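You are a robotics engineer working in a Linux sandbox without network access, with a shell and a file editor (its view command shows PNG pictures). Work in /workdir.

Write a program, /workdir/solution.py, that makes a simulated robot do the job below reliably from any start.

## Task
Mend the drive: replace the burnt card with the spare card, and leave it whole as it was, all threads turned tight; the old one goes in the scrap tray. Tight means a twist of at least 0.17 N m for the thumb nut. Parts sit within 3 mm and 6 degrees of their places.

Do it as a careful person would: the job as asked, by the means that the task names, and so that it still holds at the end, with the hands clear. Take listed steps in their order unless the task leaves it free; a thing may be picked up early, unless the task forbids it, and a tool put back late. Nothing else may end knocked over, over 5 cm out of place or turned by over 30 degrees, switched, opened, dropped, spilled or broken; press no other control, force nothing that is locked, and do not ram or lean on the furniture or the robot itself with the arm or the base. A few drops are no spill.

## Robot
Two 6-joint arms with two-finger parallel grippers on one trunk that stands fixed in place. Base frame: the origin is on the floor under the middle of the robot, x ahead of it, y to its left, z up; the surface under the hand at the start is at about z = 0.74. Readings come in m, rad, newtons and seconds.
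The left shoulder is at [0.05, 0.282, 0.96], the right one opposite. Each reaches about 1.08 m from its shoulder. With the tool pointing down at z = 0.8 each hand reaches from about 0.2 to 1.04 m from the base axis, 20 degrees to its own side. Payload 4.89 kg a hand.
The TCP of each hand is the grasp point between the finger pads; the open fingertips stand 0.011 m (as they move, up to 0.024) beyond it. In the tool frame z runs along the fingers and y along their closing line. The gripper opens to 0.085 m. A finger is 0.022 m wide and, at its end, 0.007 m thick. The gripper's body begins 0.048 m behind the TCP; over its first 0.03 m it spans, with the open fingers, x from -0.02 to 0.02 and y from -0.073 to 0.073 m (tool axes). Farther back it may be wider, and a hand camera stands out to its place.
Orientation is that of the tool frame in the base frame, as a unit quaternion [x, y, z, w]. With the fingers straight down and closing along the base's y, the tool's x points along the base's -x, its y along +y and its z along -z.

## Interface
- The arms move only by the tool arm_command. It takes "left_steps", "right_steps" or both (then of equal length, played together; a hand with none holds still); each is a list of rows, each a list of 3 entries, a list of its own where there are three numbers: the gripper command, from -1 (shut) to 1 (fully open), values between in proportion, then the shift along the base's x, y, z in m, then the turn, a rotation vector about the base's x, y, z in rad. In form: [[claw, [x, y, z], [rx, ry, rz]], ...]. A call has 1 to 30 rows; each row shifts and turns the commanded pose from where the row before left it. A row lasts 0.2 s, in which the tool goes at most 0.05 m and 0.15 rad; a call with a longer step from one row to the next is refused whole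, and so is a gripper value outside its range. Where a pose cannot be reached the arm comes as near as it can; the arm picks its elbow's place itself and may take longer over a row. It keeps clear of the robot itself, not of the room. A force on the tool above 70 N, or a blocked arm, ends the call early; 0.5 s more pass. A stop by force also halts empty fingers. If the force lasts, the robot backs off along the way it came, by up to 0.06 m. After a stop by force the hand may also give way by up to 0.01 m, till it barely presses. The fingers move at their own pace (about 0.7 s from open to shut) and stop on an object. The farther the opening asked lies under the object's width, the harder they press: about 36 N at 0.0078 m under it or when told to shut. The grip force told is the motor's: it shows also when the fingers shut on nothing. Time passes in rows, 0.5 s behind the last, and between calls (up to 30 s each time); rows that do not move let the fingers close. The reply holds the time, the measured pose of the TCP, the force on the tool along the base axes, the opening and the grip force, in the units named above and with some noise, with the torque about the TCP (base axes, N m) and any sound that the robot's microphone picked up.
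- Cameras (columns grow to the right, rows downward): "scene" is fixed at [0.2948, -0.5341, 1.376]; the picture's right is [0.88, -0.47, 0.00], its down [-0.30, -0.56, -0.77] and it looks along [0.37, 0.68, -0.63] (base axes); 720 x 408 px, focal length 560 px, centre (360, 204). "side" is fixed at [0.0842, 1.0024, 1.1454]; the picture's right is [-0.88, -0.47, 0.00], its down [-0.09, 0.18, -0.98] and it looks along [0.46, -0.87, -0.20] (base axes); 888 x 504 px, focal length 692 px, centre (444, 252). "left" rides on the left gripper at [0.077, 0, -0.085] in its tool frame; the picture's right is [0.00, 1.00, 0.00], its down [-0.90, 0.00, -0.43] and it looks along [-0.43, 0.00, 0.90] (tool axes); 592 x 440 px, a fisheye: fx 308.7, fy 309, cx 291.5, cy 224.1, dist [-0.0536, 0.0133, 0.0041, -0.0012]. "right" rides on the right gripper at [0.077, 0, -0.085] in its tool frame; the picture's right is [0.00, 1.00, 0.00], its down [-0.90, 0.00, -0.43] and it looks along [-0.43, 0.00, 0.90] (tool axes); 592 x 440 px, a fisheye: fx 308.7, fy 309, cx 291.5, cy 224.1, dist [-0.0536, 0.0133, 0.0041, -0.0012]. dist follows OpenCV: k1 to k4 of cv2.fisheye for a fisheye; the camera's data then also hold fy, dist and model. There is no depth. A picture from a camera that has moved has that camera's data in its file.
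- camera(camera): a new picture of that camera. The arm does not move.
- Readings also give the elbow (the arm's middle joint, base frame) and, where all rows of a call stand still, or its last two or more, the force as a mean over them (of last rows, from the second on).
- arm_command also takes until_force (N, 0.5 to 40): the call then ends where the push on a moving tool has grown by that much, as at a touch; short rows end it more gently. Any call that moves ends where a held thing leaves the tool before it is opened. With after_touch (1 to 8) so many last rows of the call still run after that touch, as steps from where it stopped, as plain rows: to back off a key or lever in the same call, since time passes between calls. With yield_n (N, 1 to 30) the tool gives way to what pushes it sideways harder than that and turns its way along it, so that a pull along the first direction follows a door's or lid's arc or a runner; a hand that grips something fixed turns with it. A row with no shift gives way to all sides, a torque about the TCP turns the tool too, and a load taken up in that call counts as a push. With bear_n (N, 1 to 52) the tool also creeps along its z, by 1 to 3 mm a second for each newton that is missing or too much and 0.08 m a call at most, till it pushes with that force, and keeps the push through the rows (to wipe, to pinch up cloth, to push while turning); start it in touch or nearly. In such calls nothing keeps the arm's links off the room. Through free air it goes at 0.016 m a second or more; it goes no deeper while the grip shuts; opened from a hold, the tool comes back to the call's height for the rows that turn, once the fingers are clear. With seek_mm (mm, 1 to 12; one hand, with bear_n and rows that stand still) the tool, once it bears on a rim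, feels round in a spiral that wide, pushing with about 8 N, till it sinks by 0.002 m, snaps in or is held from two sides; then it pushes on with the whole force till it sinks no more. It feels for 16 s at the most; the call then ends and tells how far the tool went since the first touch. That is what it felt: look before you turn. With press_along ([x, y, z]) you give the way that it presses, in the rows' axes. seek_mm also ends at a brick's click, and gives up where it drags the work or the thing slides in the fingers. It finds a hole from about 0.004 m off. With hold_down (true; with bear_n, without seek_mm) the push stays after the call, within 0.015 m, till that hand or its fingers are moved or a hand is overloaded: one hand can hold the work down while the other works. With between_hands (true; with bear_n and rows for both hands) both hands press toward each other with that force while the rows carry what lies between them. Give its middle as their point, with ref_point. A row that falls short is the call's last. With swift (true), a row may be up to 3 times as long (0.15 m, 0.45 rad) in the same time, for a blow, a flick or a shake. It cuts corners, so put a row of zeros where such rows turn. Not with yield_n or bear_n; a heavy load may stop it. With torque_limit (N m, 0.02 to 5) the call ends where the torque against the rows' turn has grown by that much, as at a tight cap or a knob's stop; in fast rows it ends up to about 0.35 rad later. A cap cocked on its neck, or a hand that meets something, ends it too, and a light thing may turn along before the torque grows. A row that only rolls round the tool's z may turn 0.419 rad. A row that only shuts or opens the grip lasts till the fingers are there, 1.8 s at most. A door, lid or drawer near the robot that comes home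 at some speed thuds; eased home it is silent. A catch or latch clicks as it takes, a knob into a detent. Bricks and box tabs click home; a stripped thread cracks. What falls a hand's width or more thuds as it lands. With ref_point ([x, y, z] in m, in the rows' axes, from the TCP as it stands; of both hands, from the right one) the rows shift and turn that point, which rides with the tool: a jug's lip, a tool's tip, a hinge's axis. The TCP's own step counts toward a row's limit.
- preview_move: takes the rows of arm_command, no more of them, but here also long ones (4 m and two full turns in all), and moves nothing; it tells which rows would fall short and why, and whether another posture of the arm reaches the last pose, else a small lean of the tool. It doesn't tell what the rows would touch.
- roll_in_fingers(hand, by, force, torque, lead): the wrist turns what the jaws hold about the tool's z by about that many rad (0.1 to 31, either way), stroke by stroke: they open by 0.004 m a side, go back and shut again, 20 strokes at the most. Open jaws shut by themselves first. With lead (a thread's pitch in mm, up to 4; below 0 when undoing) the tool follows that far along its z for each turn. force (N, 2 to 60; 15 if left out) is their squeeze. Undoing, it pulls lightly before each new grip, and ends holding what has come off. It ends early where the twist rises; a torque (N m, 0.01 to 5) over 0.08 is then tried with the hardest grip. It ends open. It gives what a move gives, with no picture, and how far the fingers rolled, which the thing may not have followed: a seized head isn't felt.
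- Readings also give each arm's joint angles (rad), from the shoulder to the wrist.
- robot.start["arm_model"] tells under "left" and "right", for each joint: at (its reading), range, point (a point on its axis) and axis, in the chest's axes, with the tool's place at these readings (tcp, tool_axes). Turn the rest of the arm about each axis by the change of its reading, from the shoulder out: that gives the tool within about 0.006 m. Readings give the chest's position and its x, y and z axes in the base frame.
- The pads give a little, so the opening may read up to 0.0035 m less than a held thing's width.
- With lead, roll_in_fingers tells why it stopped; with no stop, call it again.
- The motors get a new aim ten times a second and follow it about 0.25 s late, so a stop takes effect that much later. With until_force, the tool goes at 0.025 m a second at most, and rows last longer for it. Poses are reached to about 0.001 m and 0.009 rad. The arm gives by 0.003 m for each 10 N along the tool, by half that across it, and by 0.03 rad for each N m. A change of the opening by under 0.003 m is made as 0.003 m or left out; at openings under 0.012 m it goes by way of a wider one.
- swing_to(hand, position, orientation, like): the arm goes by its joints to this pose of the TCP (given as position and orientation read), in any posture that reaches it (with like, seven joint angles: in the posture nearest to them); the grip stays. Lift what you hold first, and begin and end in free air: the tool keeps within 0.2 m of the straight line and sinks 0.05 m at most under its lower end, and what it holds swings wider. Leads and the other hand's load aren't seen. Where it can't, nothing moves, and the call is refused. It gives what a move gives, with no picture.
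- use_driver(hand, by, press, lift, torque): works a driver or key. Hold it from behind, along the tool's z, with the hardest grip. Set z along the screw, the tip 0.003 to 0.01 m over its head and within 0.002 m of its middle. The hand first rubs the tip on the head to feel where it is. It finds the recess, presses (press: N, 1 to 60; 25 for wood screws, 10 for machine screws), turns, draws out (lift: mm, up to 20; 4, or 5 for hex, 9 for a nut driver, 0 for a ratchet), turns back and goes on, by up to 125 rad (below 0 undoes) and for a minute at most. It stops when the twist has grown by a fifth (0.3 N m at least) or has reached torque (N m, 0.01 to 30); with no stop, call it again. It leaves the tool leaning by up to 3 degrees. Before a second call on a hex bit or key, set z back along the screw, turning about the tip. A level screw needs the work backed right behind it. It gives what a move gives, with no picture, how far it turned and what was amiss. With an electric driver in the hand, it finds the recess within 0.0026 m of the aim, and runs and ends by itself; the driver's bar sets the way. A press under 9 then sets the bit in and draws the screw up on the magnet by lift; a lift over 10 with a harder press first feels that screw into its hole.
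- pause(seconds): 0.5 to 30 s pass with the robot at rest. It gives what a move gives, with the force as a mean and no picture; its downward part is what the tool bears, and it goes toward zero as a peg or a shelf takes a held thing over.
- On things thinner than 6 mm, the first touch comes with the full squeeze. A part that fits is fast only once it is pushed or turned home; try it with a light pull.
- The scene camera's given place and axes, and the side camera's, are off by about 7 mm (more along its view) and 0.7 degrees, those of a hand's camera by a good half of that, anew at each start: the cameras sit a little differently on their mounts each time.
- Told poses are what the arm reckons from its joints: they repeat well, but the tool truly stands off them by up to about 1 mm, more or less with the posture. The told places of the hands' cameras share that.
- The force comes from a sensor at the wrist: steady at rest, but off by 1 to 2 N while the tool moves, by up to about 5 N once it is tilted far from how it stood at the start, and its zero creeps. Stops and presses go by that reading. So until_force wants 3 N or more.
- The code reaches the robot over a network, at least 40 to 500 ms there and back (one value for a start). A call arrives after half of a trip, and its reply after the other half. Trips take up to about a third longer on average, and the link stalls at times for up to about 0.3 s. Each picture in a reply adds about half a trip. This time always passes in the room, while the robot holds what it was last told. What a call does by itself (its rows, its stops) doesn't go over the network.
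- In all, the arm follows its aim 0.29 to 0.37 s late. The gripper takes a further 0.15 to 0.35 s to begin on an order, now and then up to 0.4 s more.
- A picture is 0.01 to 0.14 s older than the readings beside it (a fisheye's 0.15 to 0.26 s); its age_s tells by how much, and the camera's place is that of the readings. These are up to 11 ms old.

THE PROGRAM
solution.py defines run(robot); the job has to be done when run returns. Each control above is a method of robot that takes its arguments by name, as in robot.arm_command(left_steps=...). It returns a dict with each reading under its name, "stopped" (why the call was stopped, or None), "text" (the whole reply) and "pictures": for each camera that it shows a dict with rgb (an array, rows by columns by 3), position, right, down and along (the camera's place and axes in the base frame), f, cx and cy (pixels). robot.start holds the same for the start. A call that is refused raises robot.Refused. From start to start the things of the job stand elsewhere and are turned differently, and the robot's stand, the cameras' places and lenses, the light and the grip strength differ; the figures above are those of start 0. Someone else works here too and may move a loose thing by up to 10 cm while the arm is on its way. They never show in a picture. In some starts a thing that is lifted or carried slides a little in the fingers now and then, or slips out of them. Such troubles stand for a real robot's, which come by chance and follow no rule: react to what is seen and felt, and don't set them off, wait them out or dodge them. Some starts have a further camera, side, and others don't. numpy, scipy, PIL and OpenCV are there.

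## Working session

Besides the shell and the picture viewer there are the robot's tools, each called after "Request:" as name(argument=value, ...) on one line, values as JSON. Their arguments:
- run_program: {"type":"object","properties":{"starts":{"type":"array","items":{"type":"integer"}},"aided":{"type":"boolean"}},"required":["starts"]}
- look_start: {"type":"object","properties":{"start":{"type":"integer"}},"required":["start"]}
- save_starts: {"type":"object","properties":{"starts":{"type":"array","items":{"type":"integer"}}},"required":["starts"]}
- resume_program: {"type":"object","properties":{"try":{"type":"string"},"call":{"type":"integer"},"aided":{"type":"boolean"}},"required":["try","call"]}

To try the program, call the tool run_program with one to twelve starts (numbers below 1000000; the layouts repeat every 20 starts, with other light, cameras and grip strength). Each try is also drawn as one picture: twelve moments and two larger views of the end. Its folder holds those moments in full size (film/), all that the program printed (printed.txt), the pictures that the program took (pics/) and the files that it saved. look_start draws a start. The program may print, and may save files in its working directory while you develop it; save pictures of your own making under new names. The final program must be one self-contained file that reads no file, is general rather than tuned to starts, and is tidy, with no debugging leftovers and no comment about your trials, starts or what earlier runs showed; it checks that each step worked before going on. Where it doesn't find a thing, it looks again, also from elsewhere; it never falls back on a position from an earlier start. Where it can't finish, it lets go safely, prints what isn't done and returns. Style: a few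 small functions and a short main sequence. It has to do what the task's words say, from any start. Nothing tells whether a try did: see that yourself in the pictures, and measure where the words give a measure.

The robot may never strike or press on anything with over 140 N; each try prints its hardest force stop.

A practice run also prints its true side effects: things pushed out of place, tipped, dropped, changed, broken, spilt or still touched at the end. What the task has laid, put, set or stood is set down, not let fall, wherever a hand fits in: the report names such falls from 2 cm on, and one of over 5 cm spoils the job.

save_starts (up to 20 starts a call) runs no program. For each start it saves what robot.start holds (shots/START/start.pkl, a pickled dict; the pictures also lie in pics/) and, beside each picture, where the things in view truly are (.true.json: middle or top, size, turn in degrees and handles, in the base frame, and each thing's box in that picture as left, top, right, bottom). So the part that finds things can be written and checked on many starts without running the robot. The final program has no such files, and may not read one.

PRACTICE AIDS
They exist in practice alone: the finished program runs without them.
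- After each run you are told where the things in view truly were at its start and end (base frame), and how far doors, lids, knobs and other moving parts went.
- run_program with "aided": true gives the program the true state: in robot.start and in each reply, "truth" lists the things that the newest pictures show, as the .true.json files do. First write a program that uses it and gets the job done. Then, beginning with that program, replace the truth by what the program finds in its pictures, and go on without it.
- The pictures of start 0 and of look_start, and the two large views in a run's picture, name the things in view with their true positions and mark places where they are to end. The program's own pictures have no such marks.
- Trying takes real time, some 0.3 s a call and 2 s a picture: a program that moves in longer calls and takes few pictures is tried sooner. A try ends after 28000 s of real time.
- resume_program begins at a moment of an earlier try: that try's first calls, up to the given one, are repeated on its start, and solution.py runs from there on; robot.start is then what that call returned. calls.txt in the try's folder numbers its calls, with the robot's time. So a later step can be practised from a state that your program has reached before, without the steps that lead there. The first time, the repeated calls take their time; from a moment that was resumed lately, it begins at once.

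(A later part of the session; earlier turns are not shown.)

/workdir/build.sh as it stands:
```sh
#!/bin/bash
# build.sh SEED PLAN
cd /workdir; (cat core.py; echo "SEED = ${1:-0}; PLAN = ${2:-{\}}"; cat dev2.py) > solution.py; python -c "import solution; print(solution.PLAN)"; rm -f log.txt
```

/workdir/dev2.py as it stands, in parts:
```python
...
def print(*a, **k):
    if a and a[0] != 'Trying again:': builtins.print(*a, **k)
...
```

Request:
run_program(starts=[100,101,102,103,104,105,106,107,108,109,110,111])

```text
start 100: the program ran to its end; ended at 917 s after 465 calls; force stops 0; side effects: none; picture: runs/025_start100/film.png
truly, at the start (base frame, m): fan cover middle [0.609, 0.0, 0.82], turned -90.0 degrees; red card middle [0.604, 0.069, 0.78], turned -90.0 degrees; red card middle [0.604, 0.023, 0.78], turned -90.0 degrees; red card middle [0.604, -0.023, 0.78], turned -90.0 degrees; spare card middle [0.689, -0.154, 0.77], turned -103.0 degrees; thumb nut middle [0.609, 0.11, 0.82], turned -90.0 degrees; thumb nut middle [0.609, -0.11, 0.82], turned -90.0 degrees; burnt card middle [0.604, -0.069, 0.78], turned -90.0 degrees; scrap tray top [0.695, 0.143, 0.744], turned 94.0 degrees; card holder middle [0.694, -0.155, 0.751], turned -103.0 degrees; scrap tray middle [0.695, 0.143, 0.754], turned 94.0 degrees
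truly, at the end (base frame, m): fan cover middle [0.608, 0.0, 0.82], turned -90.0 degrees; red card middle [0.604, 0.069, 0.78], turned -90.0 degrees; red card middle [0.604, 0.023, 0.78], turned -90.0 degrees; red card middle [0.604, -0.023, 0.78], turned -90.0 degrees; spare card middle [0.603, -0.069, 0.78], turned -90.0 degrees; thumb nut middle [0.609, 0.11, 0.82], turned -170.0 degrees; thumb nut middle [0.609, -0.11, 0.82], turned -172.0 degrees; burnt card middle [0.695, 0.147, 0.75], turned -176.0 degrees; scrap tray top [0.695, 0.143, 0.744], turned 94.0 degrees

start 101: the program ran to its end; ended at 1082 s after 469 calls; force stops 0; side effects: none; picture: runs/025_start101/film.png
truly, at the start (base frame, m): fan cover middle [0.609, 0.1, 0.82], turned -90.0 degrees; red card middle [0.604, 0.169, 0.78], turned -90.0 degrees; red card middle [0.604, 0.123, 0.78], turned -90.0 degrees; red card middle [0.604, 0.077, 0.78], turned -90.0 degrees; spare card middle [0.492, -0.074, 0.77], turned -115.0 degrees; thumb nut middle [0.609, 0.21, 0.82], turned -90.0 degrees; thumb nut middle [0.609, -0.01, 0.82], turned -90.0 degrees; burnt card middle [0.604, 0.031, 0.78], turned -90.0 degrees; scrap tray top [0.651, 0.291, 0.744], turned -38.0 degrees; scrap tray middle [0.651, 0.291, 0.754], turned -38.0 degrees; card holder middle [0.497, -0.076, 0.751], turned -115.0 degrees
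truly, at the end (base frame, m): fan cover middle [0.609, 0.1, 0.82], turned -90.0 degrees; red card middle [0.604, 0.169, 0.78], turned -90.0 degrees; red card middle [0.604, 0.123, 0.78], turned -90.0 degrees; red card middle [0.604, 0.077, 0.78], turned -90.0 degrees; spare card middle [0.604, 0.031, 0.78], turned -90.0 degrees; thumb nut middle [0.609, 0.21, 0.82], turned -174.0 degrees; thumb nut middle [0.609, -0.01, 0.82], turned -176.0 degrees; burnt card middle [0.651, 0.296, 0.75], turned -177.0 degrees; scrap tray top [0.651, 0.291, 0.744], turned -38.0 degrees; scrap tray middle [0.651, 0.291, 0.754], turned -38.0 degrees

start 102: the program ran to its end; ended at 1163 s after 498 calls; force stops 0; side effects: none; picture: runs/025_start102/film.png
truly, at the start (base frame, m): fan cover middle [0.709, 0.0, 0.82], turned -90.0 degrees; red card middle [0.704, 0.069, 0.78], turned -90.0 degrees; red card middle [0.704, 0.023, 0.78], turned -90.0 degrees; red card middle [0.704, -0.023, 0.78], turned -90.0 degrees; spare card middle [0.605, -0.144, 0.77], turned -91.0 degrees; thumb nut middle [0.709, 0.11, 0.82], turned -90.0 degrees; thumb nut middle [0.709, -0.11, 0.82], turned -90.0 degrees; burnt card middle [0.704, -0.069, 0.78], turned -90.0 degrees; scrap tray top [0.694, 0.23, 0.744], turned -90.0 degrees; scrap tray middle [0.694, 0.23, 0.754], turned -90.0 degrees; card holder middle [0.61, -0.144, 0.751], turned -91.0 degrees
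truly, at the end (base frame, m): fan cover middle [0.71, 0.0, 0.82], turned -90.0 degrees; red card middle [0.704, 0.069, 0.78], turned -90.0 degrees; red card middle [0.704, 0.023, 0.78], turned -90.0 degrees; red card middle [0.704, -0.023, 0.78], turned -90.0 degrees; spare card middle [0.703, -0.069, 0.78], turned -90.0 degrees; thumb nut middle [0.709, 0.11, 0.82], turned -174.0 degrees; thumb nut middle [0.709, -0.11, 0.82], turned -172.0 degrees; burnt card middle [0.693, 0.239, 0.75], turned -173.0 degrees; scrap tray top [0.694, 0.23, 0.744], turned -90.0 degrees; scrap tray middle [0.694, 0.23, 0.754], turned -90.0 degrees

start 103: the program ran to its end; ended at 1101 s after 498 calls; force stops 0; side effects: none; picture: runs/025_start103/film.png
truly, at the start (base frame, m): fan cover middle [0.659, 0.05, 0.82], turned -90.0 degrees; red card middle [0.654, 0.119, 0.78], turned -90.0 degrees; red card middle [0.654, 0.073, 0.78], turned -90.0 degrees; red card middle [0.654, 0.027, 0.78], turned -90.0 degrees; spare card middle [0.541, -0.106, 0.77], turned -59.0 degrees; thumb nut middle [0.659, 0.16, 0.82], turned -90.0 degrees; thumb nut middle [0.659, -0.06, 0.82], turned -90.0 degrees; burnt card middle [0.654, -0.019, 0.78], turned -90.0 degrees; scrap tray top [0.677, 0.248, 0.744], turned 88.0 degrees; card holder middle [0.546, -0.103, 0.751], turned -59.0 degrees; scrap tray middle [0.677, 0.248, 0.754], turned 88.0 degrees; leaflet middle [0.881, -0.025, 0.873], turned -89.0 degrees
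truly, at the end (base frame, m): fan cover middle [0.66, 0.05, 0.82], turned -90.0 degrees; red card middle [0.654, 0.119, 0.78], turned -90.0 degrees; red card middle [0.654, 0.073, 0.78], turned -90.0 degrees; red card middle [0.654, 0.027, 0.78], turned -90.0 degrees; spare card middle [0.654, -0.019, 0.78], turned -90.0 degrees; thumb nut middle [0.659, 0.16, 0.82], turned -176.0 degrees; thumb nut middle [0.659, -0.06, 0.82], turned -175.0 degrees; burnt card middle [0.676, 0.252, 0.75], turned -178.0 degrees; scrap tray top [0.677, 0.248, 0.744], turned 88.0 degrees; scrap tray middle [0.677, 0.248, 0.754], turned 88.0 degrees

start 104: the program ran to its end; ended at 1009 s after 466 calls; force stops 0; side effects: none; picture: runs/025_start104/film.png
truly, at the start (base frame, m): fan cover middle [0.659, 0.0, 0.82], turned -90.0 degrees; red card middle [0.654, 0.069, 0.78], turned -90.0 degrees; red card middle [0.654, 0.023, 0.78], turned -90.0 degrees; red card middle [0.654, -0.023, 0.78], turned -90.0 degrees; spare card middle [0.615, -0.207, 0.77], turned -91.0 degrees; thumb nut middle [0.659, 0.11, 0.82], turned -90.0 degrees; thumb nut middle [0.659, -0.11, 0.82], turned -90.0 degrees; burnt card middle [0.654, -0.069, 0.78], turned -90.0 degrees; scrap tray top [0.644, 0.23, 0.744], turned -90.0 degrees; card holder middle [0.621, -0.207, 0.751], turned -91.0 degrees; scrap tray middle [0.644, 0.23, 0.754], turned -90.0 degrees
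truly, at the end (base frame, m): fan cover middle [0.658, 0.0, 0.82], turned -90.0 degrees; red card middle [0.654, 0.069, 0.78], turned -90.0 degrees; red card middle [0.654, 0.023, 0.78], turned -90.0 degrees; red card middle [0.654, -0.023, 0.78], turned -90.0 degrees; spare card middle [0.654, -0.069, 0.78], turned -90.0 degrees; thumb nut middle [0.659, 0.11, 0.82], turned -175.0 degrees; thumb nut middle [0.659, -0.11, 0.82], turned -174.0 degrees; burnt card middle [0.648, 0.228, 0.75], turned -162.0 degrees; scrap tray top [0.644, 0.23, 0.744], turned -90.0 degrees; scrap tray middle [0.644, 0.23, 0.754], turned -90.0 degrees; card holder middle [0.62, -0.207, 0.751], turned -91.0 degrees

start 105: the program ran to its end; ended at 944 s after 466 calls; force stops 0; side effects: none; picture: runs/025_start105/film.png
truly, at the start (base frame, m): fan cover middle [0.609, -0.05, 0.82], turned -90.0 degrees; red card middle [0.604, 0.019, 0.78], turned -90.0 degrees; red card middle [0.604, -0.027, 0.78], turned -90.0 degrees; red card middle [0.604, -0.073, 0.78], turned -90.0 degrees; spare card middle [0.654, -0.268, 0.77], turned -94.0 degrees; thumb nut middle [0.609, 0.06, 0.82], turned -90.0 degrees; thumb nut middle [0.609, -0.16, 0.82], turned -90.0 degrees; burnt card middle [0.604, -0.119, 0.78], turned -90.0 degrees; scrap tray top [0.594, 0.18, 0.744], turned -90.0 degrees; scrap tray middle [0.594, 0.18, 0.754], turned -90.0 degrees; card holder middle [0.659, -0.268, 0.751], turned -94.0 degrees; leaflet middle [0.84, -0.111, 0.873], turned -83.0 degrees
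truly, at the end (base frame, m): fan cover middle [0.609, -0.05, 0.82], turned -90.0 degrees; red card middle [0.604, 0.019, 0.78], turned -90.0 degrees; red card middle [0.604, -0.027, 0.78], turned -90.0 degrees; red card middle [0.604, -0.073, 0.78], turned -90.0 degrees; spare card middle [0.604, -0.119, 0.78], turned -90.0 degrees; thumb nut middle [0.609, 0.06, 0.82], turned -172.0 degrees; thumb nut middle [0.609, -0.16, 0.82], turned -176.0 degrees; burnt card middle [0.59, 0.184, 0.75], turned 176.0 degrees; scrap tray top [0.594, 0.18, 0.744], turned -90.0 degrees; card holder middle [0.659, -0.268, 0.751], turned -94.0 degrees; scrap tray middle [0.594, 0.18, 0.754], turned -90.0 degrees

start 106: the program ran to its end; ended at 1006 s after 466 calls; force stops 0; side effects: none; picture: runs/025_start106/film.png
truly, at the start (base frame, m): fan cover middle [0.609, 0.0, 0.82], turned -90.0 degrees; red card middle [0.604, 0.069, 0.78], turned -90.0 degrees; red card middle [0.604, 0.023, 0.78], turned -90.0 degrees; red card middle [0.604, -0.023, 0.78], turned -90.0 degrees; spare card middle [0.72, -0.182, 0.77], turned -66.0 degrees; thumb nut middle [0.609, 0.11, 0.82], turned -90.0 degrees; thumb nut middle [0.609, -0.11, 0.82], turned -90.0 degrees; burnt card middle [0.604, -0.069, 0.78], turned -90.0 degrees; scrap tray top [0.594, 0.23, 0.744], turned -90.0 degrees; scrap tray middle [0.594, 0.23, 0.754], turned -90.0 degrees; card holder middle [0.725, -0.18, 0.751], turned -66.0 degrees; leaflet middle [0.922, -0.035, 0.873], turned -84.0 degrees
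truly, at the end (base frame, m): fan cover middle [0.609, 0.001, 0.82], turned -90.0 degrees; red card middle [0.604, 0.069, 0.78], turned -90.0 degrees; red card middle [0.604, 0.023, 0.78], turned -90.0 degrees; red card middle [0.604, -0.023, 0.78], turned -90.0 degrees; spare card middle [0.604, -0.069, 0.78], turned -90.0 degrees; thumb nut middle [0.609, 0.11, 0.82], turned -163.0 degrees; thumb nut middle [0.609, -0.11, 0.82], turned -172.0 degrees; burnt card middle [0.589, 0.233, 0.75], turned 164.0 degrees; scrap tray top [0.594, 0.23, 0.744], turned -90.0 degrees; scrap tray middle [0.594, 0.23, 0.754], turned -90.0 degrees

start 107: the program ran to its end; ended at 1021 s after 473 calls; force stops 0; side effects: none; picture: runs/025_start107/film.png
truly, at the start (base frame, m): fan cover middle [0.609, 0.0, 0.82], turned -90.0 degrees; red card middle [0.604, 0.069, 0.78], turned -90.0 degrees; red card middle [0.604, 0.023, 0.78], turned -90.0 degrees; red card middle [0.604, -0.023, 0.78], turned -90.0 degrees; spare card middle [0.51, -0.179, 0.77], turned -59.0 degrees; thumb nut middle [0.609, 0.11, 0.82], turned -90.0 degrees; thumb nut middle [0.609, -0.11, 0.82], turned -90.0 degrees; burnt card middle [0.604, -0.069, 0.78], turned -90.0 degrees; scrap tray top [0.617, 0.203, 0.744], turned 158.0 degrees; card holder middle [0.515, -0.176, 0.751], turned -59.0 degrees; scrap tray middle [0.617, 0.203, 0.754], turned 158.0 degrees
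truly, at the end (base frame, m): fan cover middle [0.609, 0.0, 0.82], turned -90.0 degrees; red card middle [0.604, 0.069, 0.78], turned -90.0 degrees; red card middle [0.604, 0.023, 0.78], turned -90.0 degrees; red card middle [0.604, -0.023, 0.78], turned -90.0 degrees; spare card middle [0.603, -0.069, 0.78], turned -90.0 degrees; thumb nut middle [0.609, -0.11, 0.82], turned -173.0 degrees; thumb nut middle [0.609, 0.11, 0.82], turned -174.0 degrees; burnt card middle [0.617, 0.205, 0.75], turned -173.0 degrees; scrap tray top [0.617, 0.203, 0.744], turned 159.0 degrees; card holder middle [0.514, -0.176, 0.751], turned -59.0 degrees; scrap tray middle [0.617, 0.203, 0.754], turned 159.0 degrees

start 108: the program ran to its end; ended at 1104 s after 484 calls; force stops 0; side effects: none; picture: runs/025_start108/film.png
truly, at the start (base frame, m): fan cover middle [0.609, -0.05, 0.82], turned -90.0 degrees; red card middle [0.604, 0.019, 0.78], turned -90.0 degrees; red card middle [0.604, -0.027, 0.78], turned -90.0 degrees; red card middle [0.604, -0.073, 0.78], turned -90.0 degrees; spare card middle [0.624, -0.234, 0.77], turned -92.0 degrees; thumb nut middle [0.609, 0.06, 0.82], turned -90.0 degrees; thumb nut middle [0.609, -0.16, 0.82], turned -90.0 degrees; burnt card middle [0.604, -0.119, 0.78], turned -90.0 degrees; scrap tray top [0.614, 0.145, 0.744], turned -164.0 degrees; card holder middle [0.63, -0.234, 0.751], turned -92.0 degrees; scrap tray middle [0.614, 0.145, 0.754], turned -164.0 degrees; leaflet middle [0.901, -0.043, 0.873], turned -75.0 degrees
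truly, at the end (base frame, m): fan cover middle [0.609, -0.049, 0.82], turned -90.0 degrees; red card middle [0.604, 0.019, 0.78], turned -90.0 degrees; red card middle [0.604, -0.027, 0.78], turned -90.0 degrees; red card middle [0.604, -0.073, 0.78], turned -90.0 degrees; spare card middle [0.603, -0.119, 0.78], turned -90.0 degrees; thumb nut middle [0.609, 0.06, 0.82], turned -167.0 degrees; thumb nut middle [0.609, -0.16, 0.82], turned -175.0 degrees; burnt card middle [0.613, 0.149, 0.75], turned -179.0 degrees; scrap tray top [0.614, 0.145, 0.744], turned -164.0 degrees; card holder middle [0.63, -0.234, 0.751], turned -93.0 degrees

start 109: the program ran to its end; ended at 283 s after 174 calls; force stops 0; side effects: none; picture: runs/025_start109/film.png
truly, at the start (base frame, m): fan cover middle [0.559, -0.05, 0.82], turned -90.0 degrees; red card middle [0.554, 0.019, 0.78], turned -90.0 degrees; red card middle [0.554, -0.027, 0.78], turned -90.0 degrees; red card middle [0.554, -0.073, 0.78], turned -90.0 degrees; spare card middle [0.423, -0.173, 0.77], turned -98.0 degrees; thumb nut middle [0.559, 0.06, 0.82], turned -90.0 degrees; thumb nut middle [0.559, -0.16, 0.82], turned -90.0 degrees; burnt card middle [0.554, -0.119, 0.78], turned -90.0 degrees; scrap tray top [0.544, 0.18, 0.744], turned -90.0 degrees; scrap tray middle [0.544, 0.18, 0.754], turned -90.0 degrees; card holder middle [0.428, -0.174, 0.751], turned -98.0 degrees; leaflet middle [0.784, -0.022, 0.873], turned -107.0 degrees
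truly, at the end (base frame, m): fan cover middle [0.559, -0.05, 0.82], turned -90.0 degrees; red card middle [0.554, 0.019, 0.78], turned -90.0 degrees; red card middle [0.554, -0.027, 0.78], turned -90.0 degrees; red card middle [0.554, -0.073, 0.78], turned -90.0 degrees; spare card middle [0.419, -0.187, 0.77], turned -108.0 degrees; thumb nut middle [0.559, 0.06, 0.82], turned -90.0 degrees; thumb nut middle [0.137, 0.09, 0.058], turned -51.0 degrees; burnt card middle [0.554, -0.119, 0.78], turned -90.0 degrees; scrap tray top [0.544, 0.18, 0.744], turned -90.0 degrees; card holder middle [0.424, -0.189, 0.751], turned -108.0 degrees; scrap tray middle [0.544, 0.18, 0.754], turned -90.0 degrees
Stopped: the thumb nut is not found. Not done: open the drive, scrap the burnt card, plug in the spare, put the cover on, tighten the nuts.

start 110: the program ran to its end; ended at 1021 s after 498 calls; force stops 0; side effects: none; picture: runs/025_start110/film.png
truly, at the start (base frame, m): fan cover middle [0.609, -0.05, 0.82], turned -90.0 degrees; red card middle [0.604, 0.019, 0.78], turned -90.0 degrees; red card middle [0.604, -0.027, 0.78], turned -90.0 degrees; red card middle [0.604, -0.073, 0.78], turned -90.0 degrees; spare card middle [0.453, -0.271, 0.77], turned -111.0 degrees; thumb nut middle [0.609, 0.06, 0.82], turned -90.0 degrees; thumb nut middle [0.609, -0.16, 0.82], turned -90.0 degrees; burnt card middle [0.604, -0.119, 0.78], turned -90.0 degrees; scrap tray top [0.65, 0.138, 0.744], turned -15.0 degrees; card holder middle [0.458, -0.273, 0.751], turned -111.0 degrees; scrap tray middle [0.65, 0.138, 0.754], turned -15.0 degrees; leaflet middle [0.893, -0.141, 0.873], turned -82.0 degrees
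truly, at the end (base frame, m): fan cover middle [0.609, -0.051, 0.82], turned -90.0 degrees; red card middle [0.604, 0.019, 0.78], turned -90.0 degrees; red card middle [0.604, -0.027, 0.78], turned -90.0 degrees; red card middle [0.604, -0.073, 0.78], turned -90.0 degrees; spare card middle [0.605, -0.118, 0.78], turned -90.0 degrees; thumb nut middle [0.609, 0.06, 0.82], turned -172.0 degrees; thumb nut middle [0.609, -0.16, 0.82], turned -171.0 degrees; burnt card middle [0.648, 0.143, 0.75], turned -180.0 degrees; scrap tray top [0.65, 0.139, 0.744], turned -15.0 degrees; card holder middle [0.457, -0.273, 0.751], turned -111.0 degrees

start 111: the program ran to its end; ended at 930 s after 466 calls; force stops 0; side effects: none; picture: runs/025_start111/film.png
truly, at the start (base frame, m): fan cover middle [0.609, 0.0, 0.82], turned -90.0 degrees; red card middle [0.604, 0.069, 0.78], turned -90.0 degrees; red card middle [0.604, 0.023, 0.78], turned -90.0 degrees; red card middle [0.604, -0.023, 0.78], turned -90.0 degrees; spare card middle [0.592, -0.222, 0.77], turned -85.0 degrees; thumb nut middle [0.609, 0.11, 0.82], turned -90.0 degrees; thumb nut middle [0.609, -0.11, 0.82], turned -90.0 degrees; burnt card middle [0.604, -0.069, 0.78], turned -90.0 degrees; scrap tray top [0.594, 0.23, 0.744], turned -90.0 degrees; scrap tray middle [0.594, 0.23, 0.754], turned -90.0 degrees; card holder middle [0.598, -0.222, 0.751], turned -85.0 degrees; leaflet middle [0.853, 0.125, 0.873], turned -92.0 degrees
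truly, at the end (base frame, m): fan cover middle [0.609, 0.0, 0.82], turned -90.0 degrees; red card middle [0.604, 0.069, 0.78], turned -90.0 degrees; red card middle [0.604, 0.023, 0.78], turned -90.0 degrees; red card middle [0.604, -0.023, 0.78], turned -90.0 degrees; spare card middle [0.603, -0.068, 0.78], turned -90.0 degrees; thumb nut middle [0.609, 0.11, 0.82], turned -175.0 degrees; thumb nut middle [0.609, -0.11, 0.82], turned -173.0 degrees; burnt card middle [0.595, 0.236, 0.75], turned 178.0 degrees; scrap tray top [0.594, 0.23, 0.744], turned -90.0 degrees; scrap tray middle [0.594, 0.23, 0.754], turned -90.0 degrees; card holder middle [0.597, -0.222, 0.751], turned -85.0 degrees
```

```bash
cd /workdir; ls runs/025_start109 runs/025_start109/pics | head -80; sed -n 95,135p runs/025_start109/calls.txt | cut -c1-260
```

```text
runs/025_start109:
calls.txt
film
film.png
pics
printed.txt
solution.py

runs/025_start109/pics:
000_left.json
000_left.png
000_right.json
000_right.png
000_scene.json
000_scene.png
000_side.json
000_side.png
005_left.json
005_left.png
008_left.json
008_left.png
012_left.json
012_left.png
016_left.json
016_left.png
019_left.json
019_left.png
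023_left.json
023_left.png
032_right.json
032_right.png
036_right.json
036_right.png
040_right.json
040_right.png
043_right.json
043_right.png
047_right.json
047_right.png
051_right.json
051_right.png
058_right.json
058_right.png
063_right.json
063_right.png
067_right.json
067_right.png
070_right.json
070_right.png
154_right.json
154_right.png
158_right.json
158_right.png
162_right.json
162_right.png
165_right.json
165_right.png
168_right.json
168_right.png
171_right.json
171_right.png
175_right.json
175_right.png
178_right.json
178_right.png
181_right.json
181_right.png
185_right.json
185_right.png
188_right.json
188_right.png
191_right.json
191_right.png
194_right.json
194_right.png
198_right.json
198_right.png
201_right.json
201_right.png
204_right.json
95 162.0 s arm_command
96 163.0 s arm_command
97 164.6 s arm_command
98 165.9 s arm_command
99 168.8 s arm_command
100 170.5 s arm_command
101 173.4 s arm_command
102 174.3 s arm_command
103 175.7 s arm_command
104 177.0 s arm_command
105 179.9 s arm_command
106 181.4 s arm_command
107 184.4 s arm_command
108 185.3 s arm_command
109 186.6 s arm_command
110 188.0 s arm_command
111 190.9 s arm_command
112 192.9 s arm_command
113 195.8 s arm_command
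114 196.8 s arm_command
115 198.1 s arm_command
116 199.4 s arm_command
117 202.3 s arm_command
118 204.1 s arm_command
119 207.0 s arm_command
120 207.9 s arm_command
121 209.3 s arm_command
122 210.8 s arm_command
123 212.3 s arm_command
124 216.3 s arm_command
125 217.2 s arm_command
126 217.3 s camera
127 219.1 s arm_command
128 221.8 s arm_command
129 222.8 s arm_command
130 222.8 s camera
131 227.2 s arm_command
132 228.1 s arm_command
133 228.2 s camera
134 230.9 s arm_command
135 231.9 s arm_command
```

View /workdir/runs/025_start109/film.png

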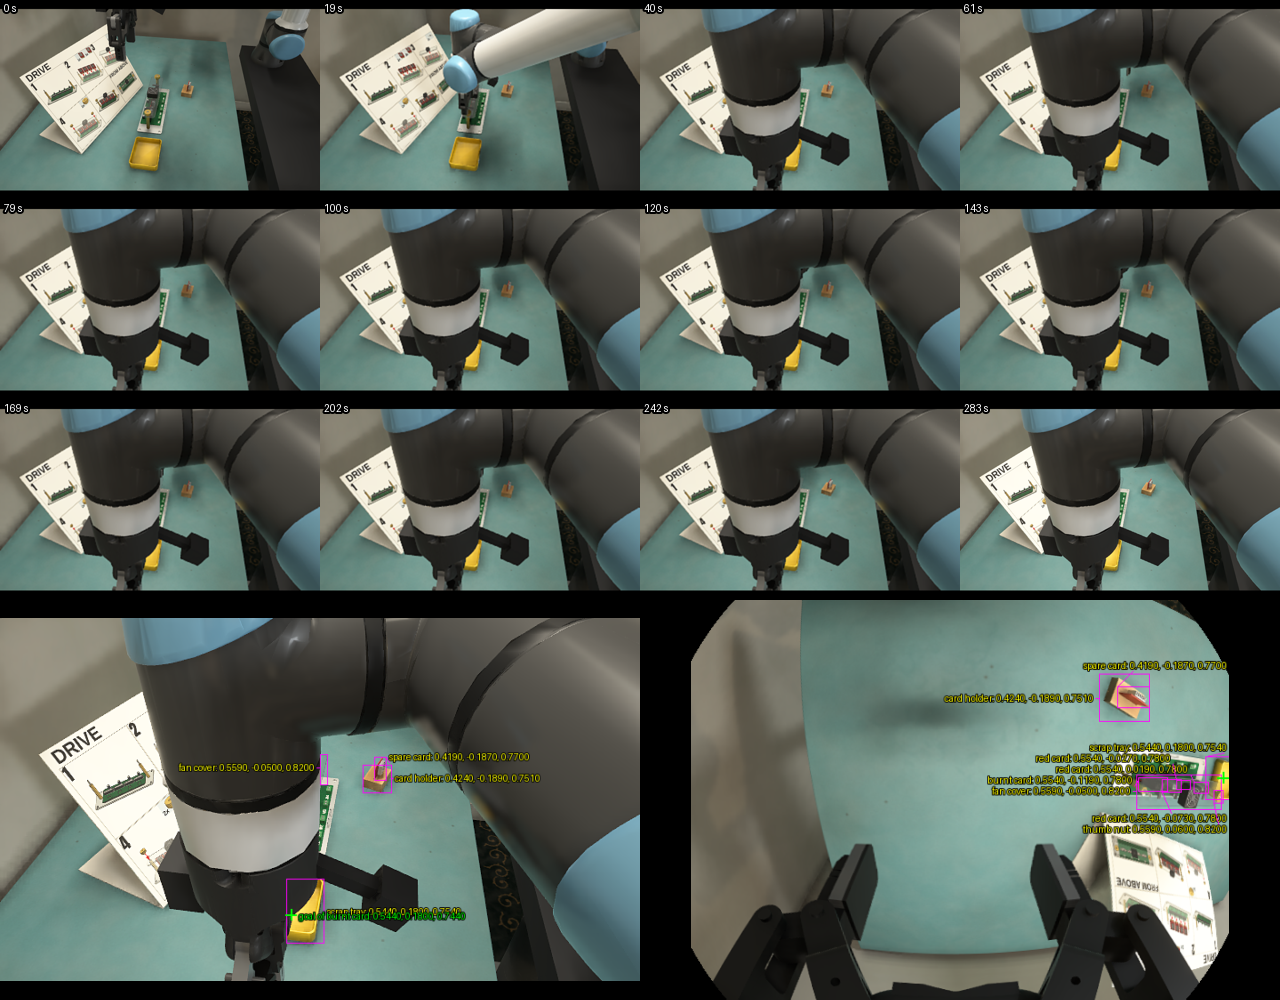

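```bash
cd /workdir; ./build.sh; python - <<'E'
import cv2,numpy as np,glob
fs=sorted(glob.glob('runs/025_start109/pics/*_right.png'))
print([f[-13:-10] for f in fs])
sel=[f for f in fs if 58<=int(f[-13:-10])<=171]
ims=[cv2.resize(cv2.imread(f),None,fx=.7,fy=.7) for f in sel][:9]
for i,f in zip(ims,sel): cv2.putText(i,f[-13:],(4,14),0,.5,(0,0,255),1)
while len(ims)%3: ims.append(ims[0]*0)
cv2.imwrite('m.png',np.vstack([np.hstack(ims[i:i+3]) for i in range(0,len(ims),3)]))
E
```

```text
{}
['000', '032', '036', '040', '043', '047', '051', '058', '063', '067', '070', '154', '158', '162', '165', '168', '171', '175', '178', '181', '185', '188', '191', '194', '198', '201', '204']
```

View /workdir/m.png

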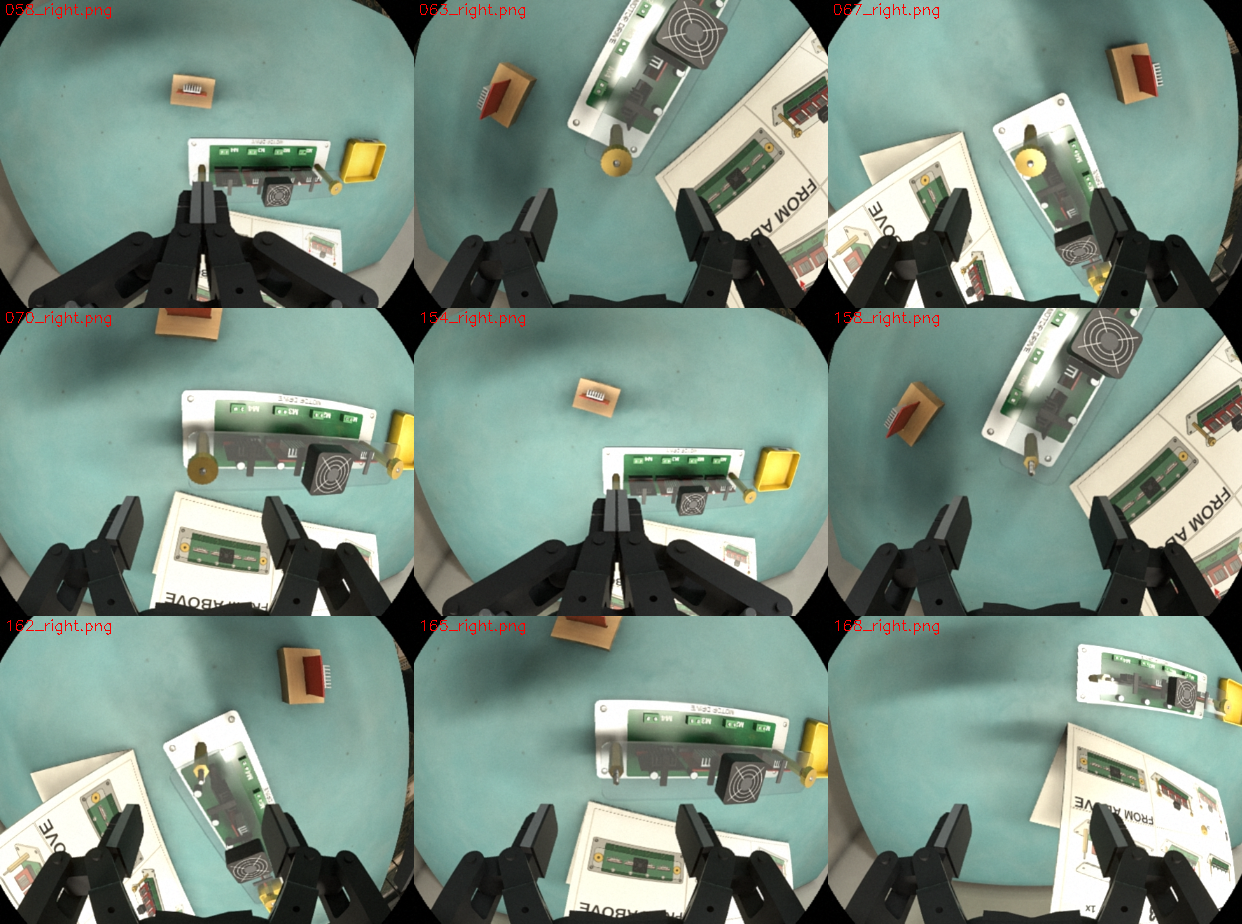

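```bash
cd /workdir; cat > solution.py <<'E'
def run(robot):
    print(robot.start["text"][:900])
E
```

```text
(no output)
```

Request:
resume_program(try="025_start109", call=123, aided=true)

```text
start 109: the program ran to its end; ended at 212 s after 0 calls; force stops 0; side effects: none; picture: runs/026_start109/film.png
truly, at the start (base frame, m): fan cover middle [0.559, -0.05, 0.82], turned -90.0 degrees; red card middle [0.554, 0.019, 0.78], turned -90.0 degrees; red card middle [0.554, -0.027, 0.78], turned -90.0 degrees; red card middle [0.554, -0.073, 0.78], turned -90.0 degrees; spare card middle [0.423, -0.173, 0.77], turned -98.0 degrees; thumb nut middle [0.559, 0.06, 0.82], turned -90.0 degrees; thumb nut middle [0.559, -0.16, 0.82], turned -90.0 degrees; burnt card middle [0.554, -0.119, 0.78], turned -90.0 degrees; scrap tray top [0.544, 0.18, 0.744], turned -90.0 degrees; scrap tray middle [0.544, 0.18, 0.754], turned -90.0 degrees; card holder middle [0.428, -0.174, 0.751], turned -98.0 degrees; leaflet middle [0.784, -0.022, 0.873], turned -107.0 degrees
truly, at the end (base frame, m): fan cover middle [0.559, -0.05, 0.82], turned -90.0 degrees; red card middle [0.554, 0.019, 0.78], turned -90.0 degrees; red card middle [0.554, -0.027, 0.78], turned -90.0 degrees; red card middle [0.554, -0.073, 0.78], turned -90.0 degrees; spare card middle [0.419, -0.187, 0.77], turned -108.0 degrees; thumb nut middle [0.559, 0.06, 0.82], turned -90.0 degrees; thumb nut middle [0.41, -0.154, 0.774], turned -31.0 degrees; burnt card middle [0.554, -0.119, 0.78], turned -90.0 degrees; scrap tray top [0.544, 0.18, 0.744], turned -90.0 degrees; card holder middle [0.424, -0.188, 0.751], turned -108.0 degrees; leaflet middle [0.784, -0.022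, 0.873], turned -107.0 degrees; scrap tray middle [0.544, 0.18, 0.754], turned -90.0 degrees
time: 212.3
left_position: [0.4995, 0.4592, 1.0593]
left_orientation: [0.0, 1.0, 0.002, 0.0]
left_wrist_force: [0.0, 0.2, -0.3]
left_wrist_torque: [0.0, 0.01, 0.0]
left_finger_gap: 0.0
left_grasp_force: 25.5
left_joint angles: [-0.396, -0.15, 0.0, 1.923, 1.775, 1.574, -0.394]
left_elbow: [0.004, 0.3889, 1.3801]
right_position: [0.5427, -0.1497, 0.8663]
right_orientation: [0.786, 0.618, 0.003, 0.001]
right_wrist_force: [0.5, -0.1, 0.1]
right_wrist_torque: [0.02, 0.06, 0.0]
right_finger_gap: 0.0
right_grasp_force: 27.2
right_joint angles: [0.265, 0.328, 0.0, 1.95, 2.285, 1.571, 2.075]
right_elbow: [0.1911, -0.377, 1.3621]
right joints allow a turn about the tool's z of: [0.873, -5.061]
chest position: [-0.0, -0.0, 0.9599]
chest axes: [[1.0, 0.0, 0.0], [0.0, 1.0, 0.0], [0.0, 0.0, 1.0]]
stopped in row 5 (right hand): the held thing left the tool; the commanded pose is now the measured one
```

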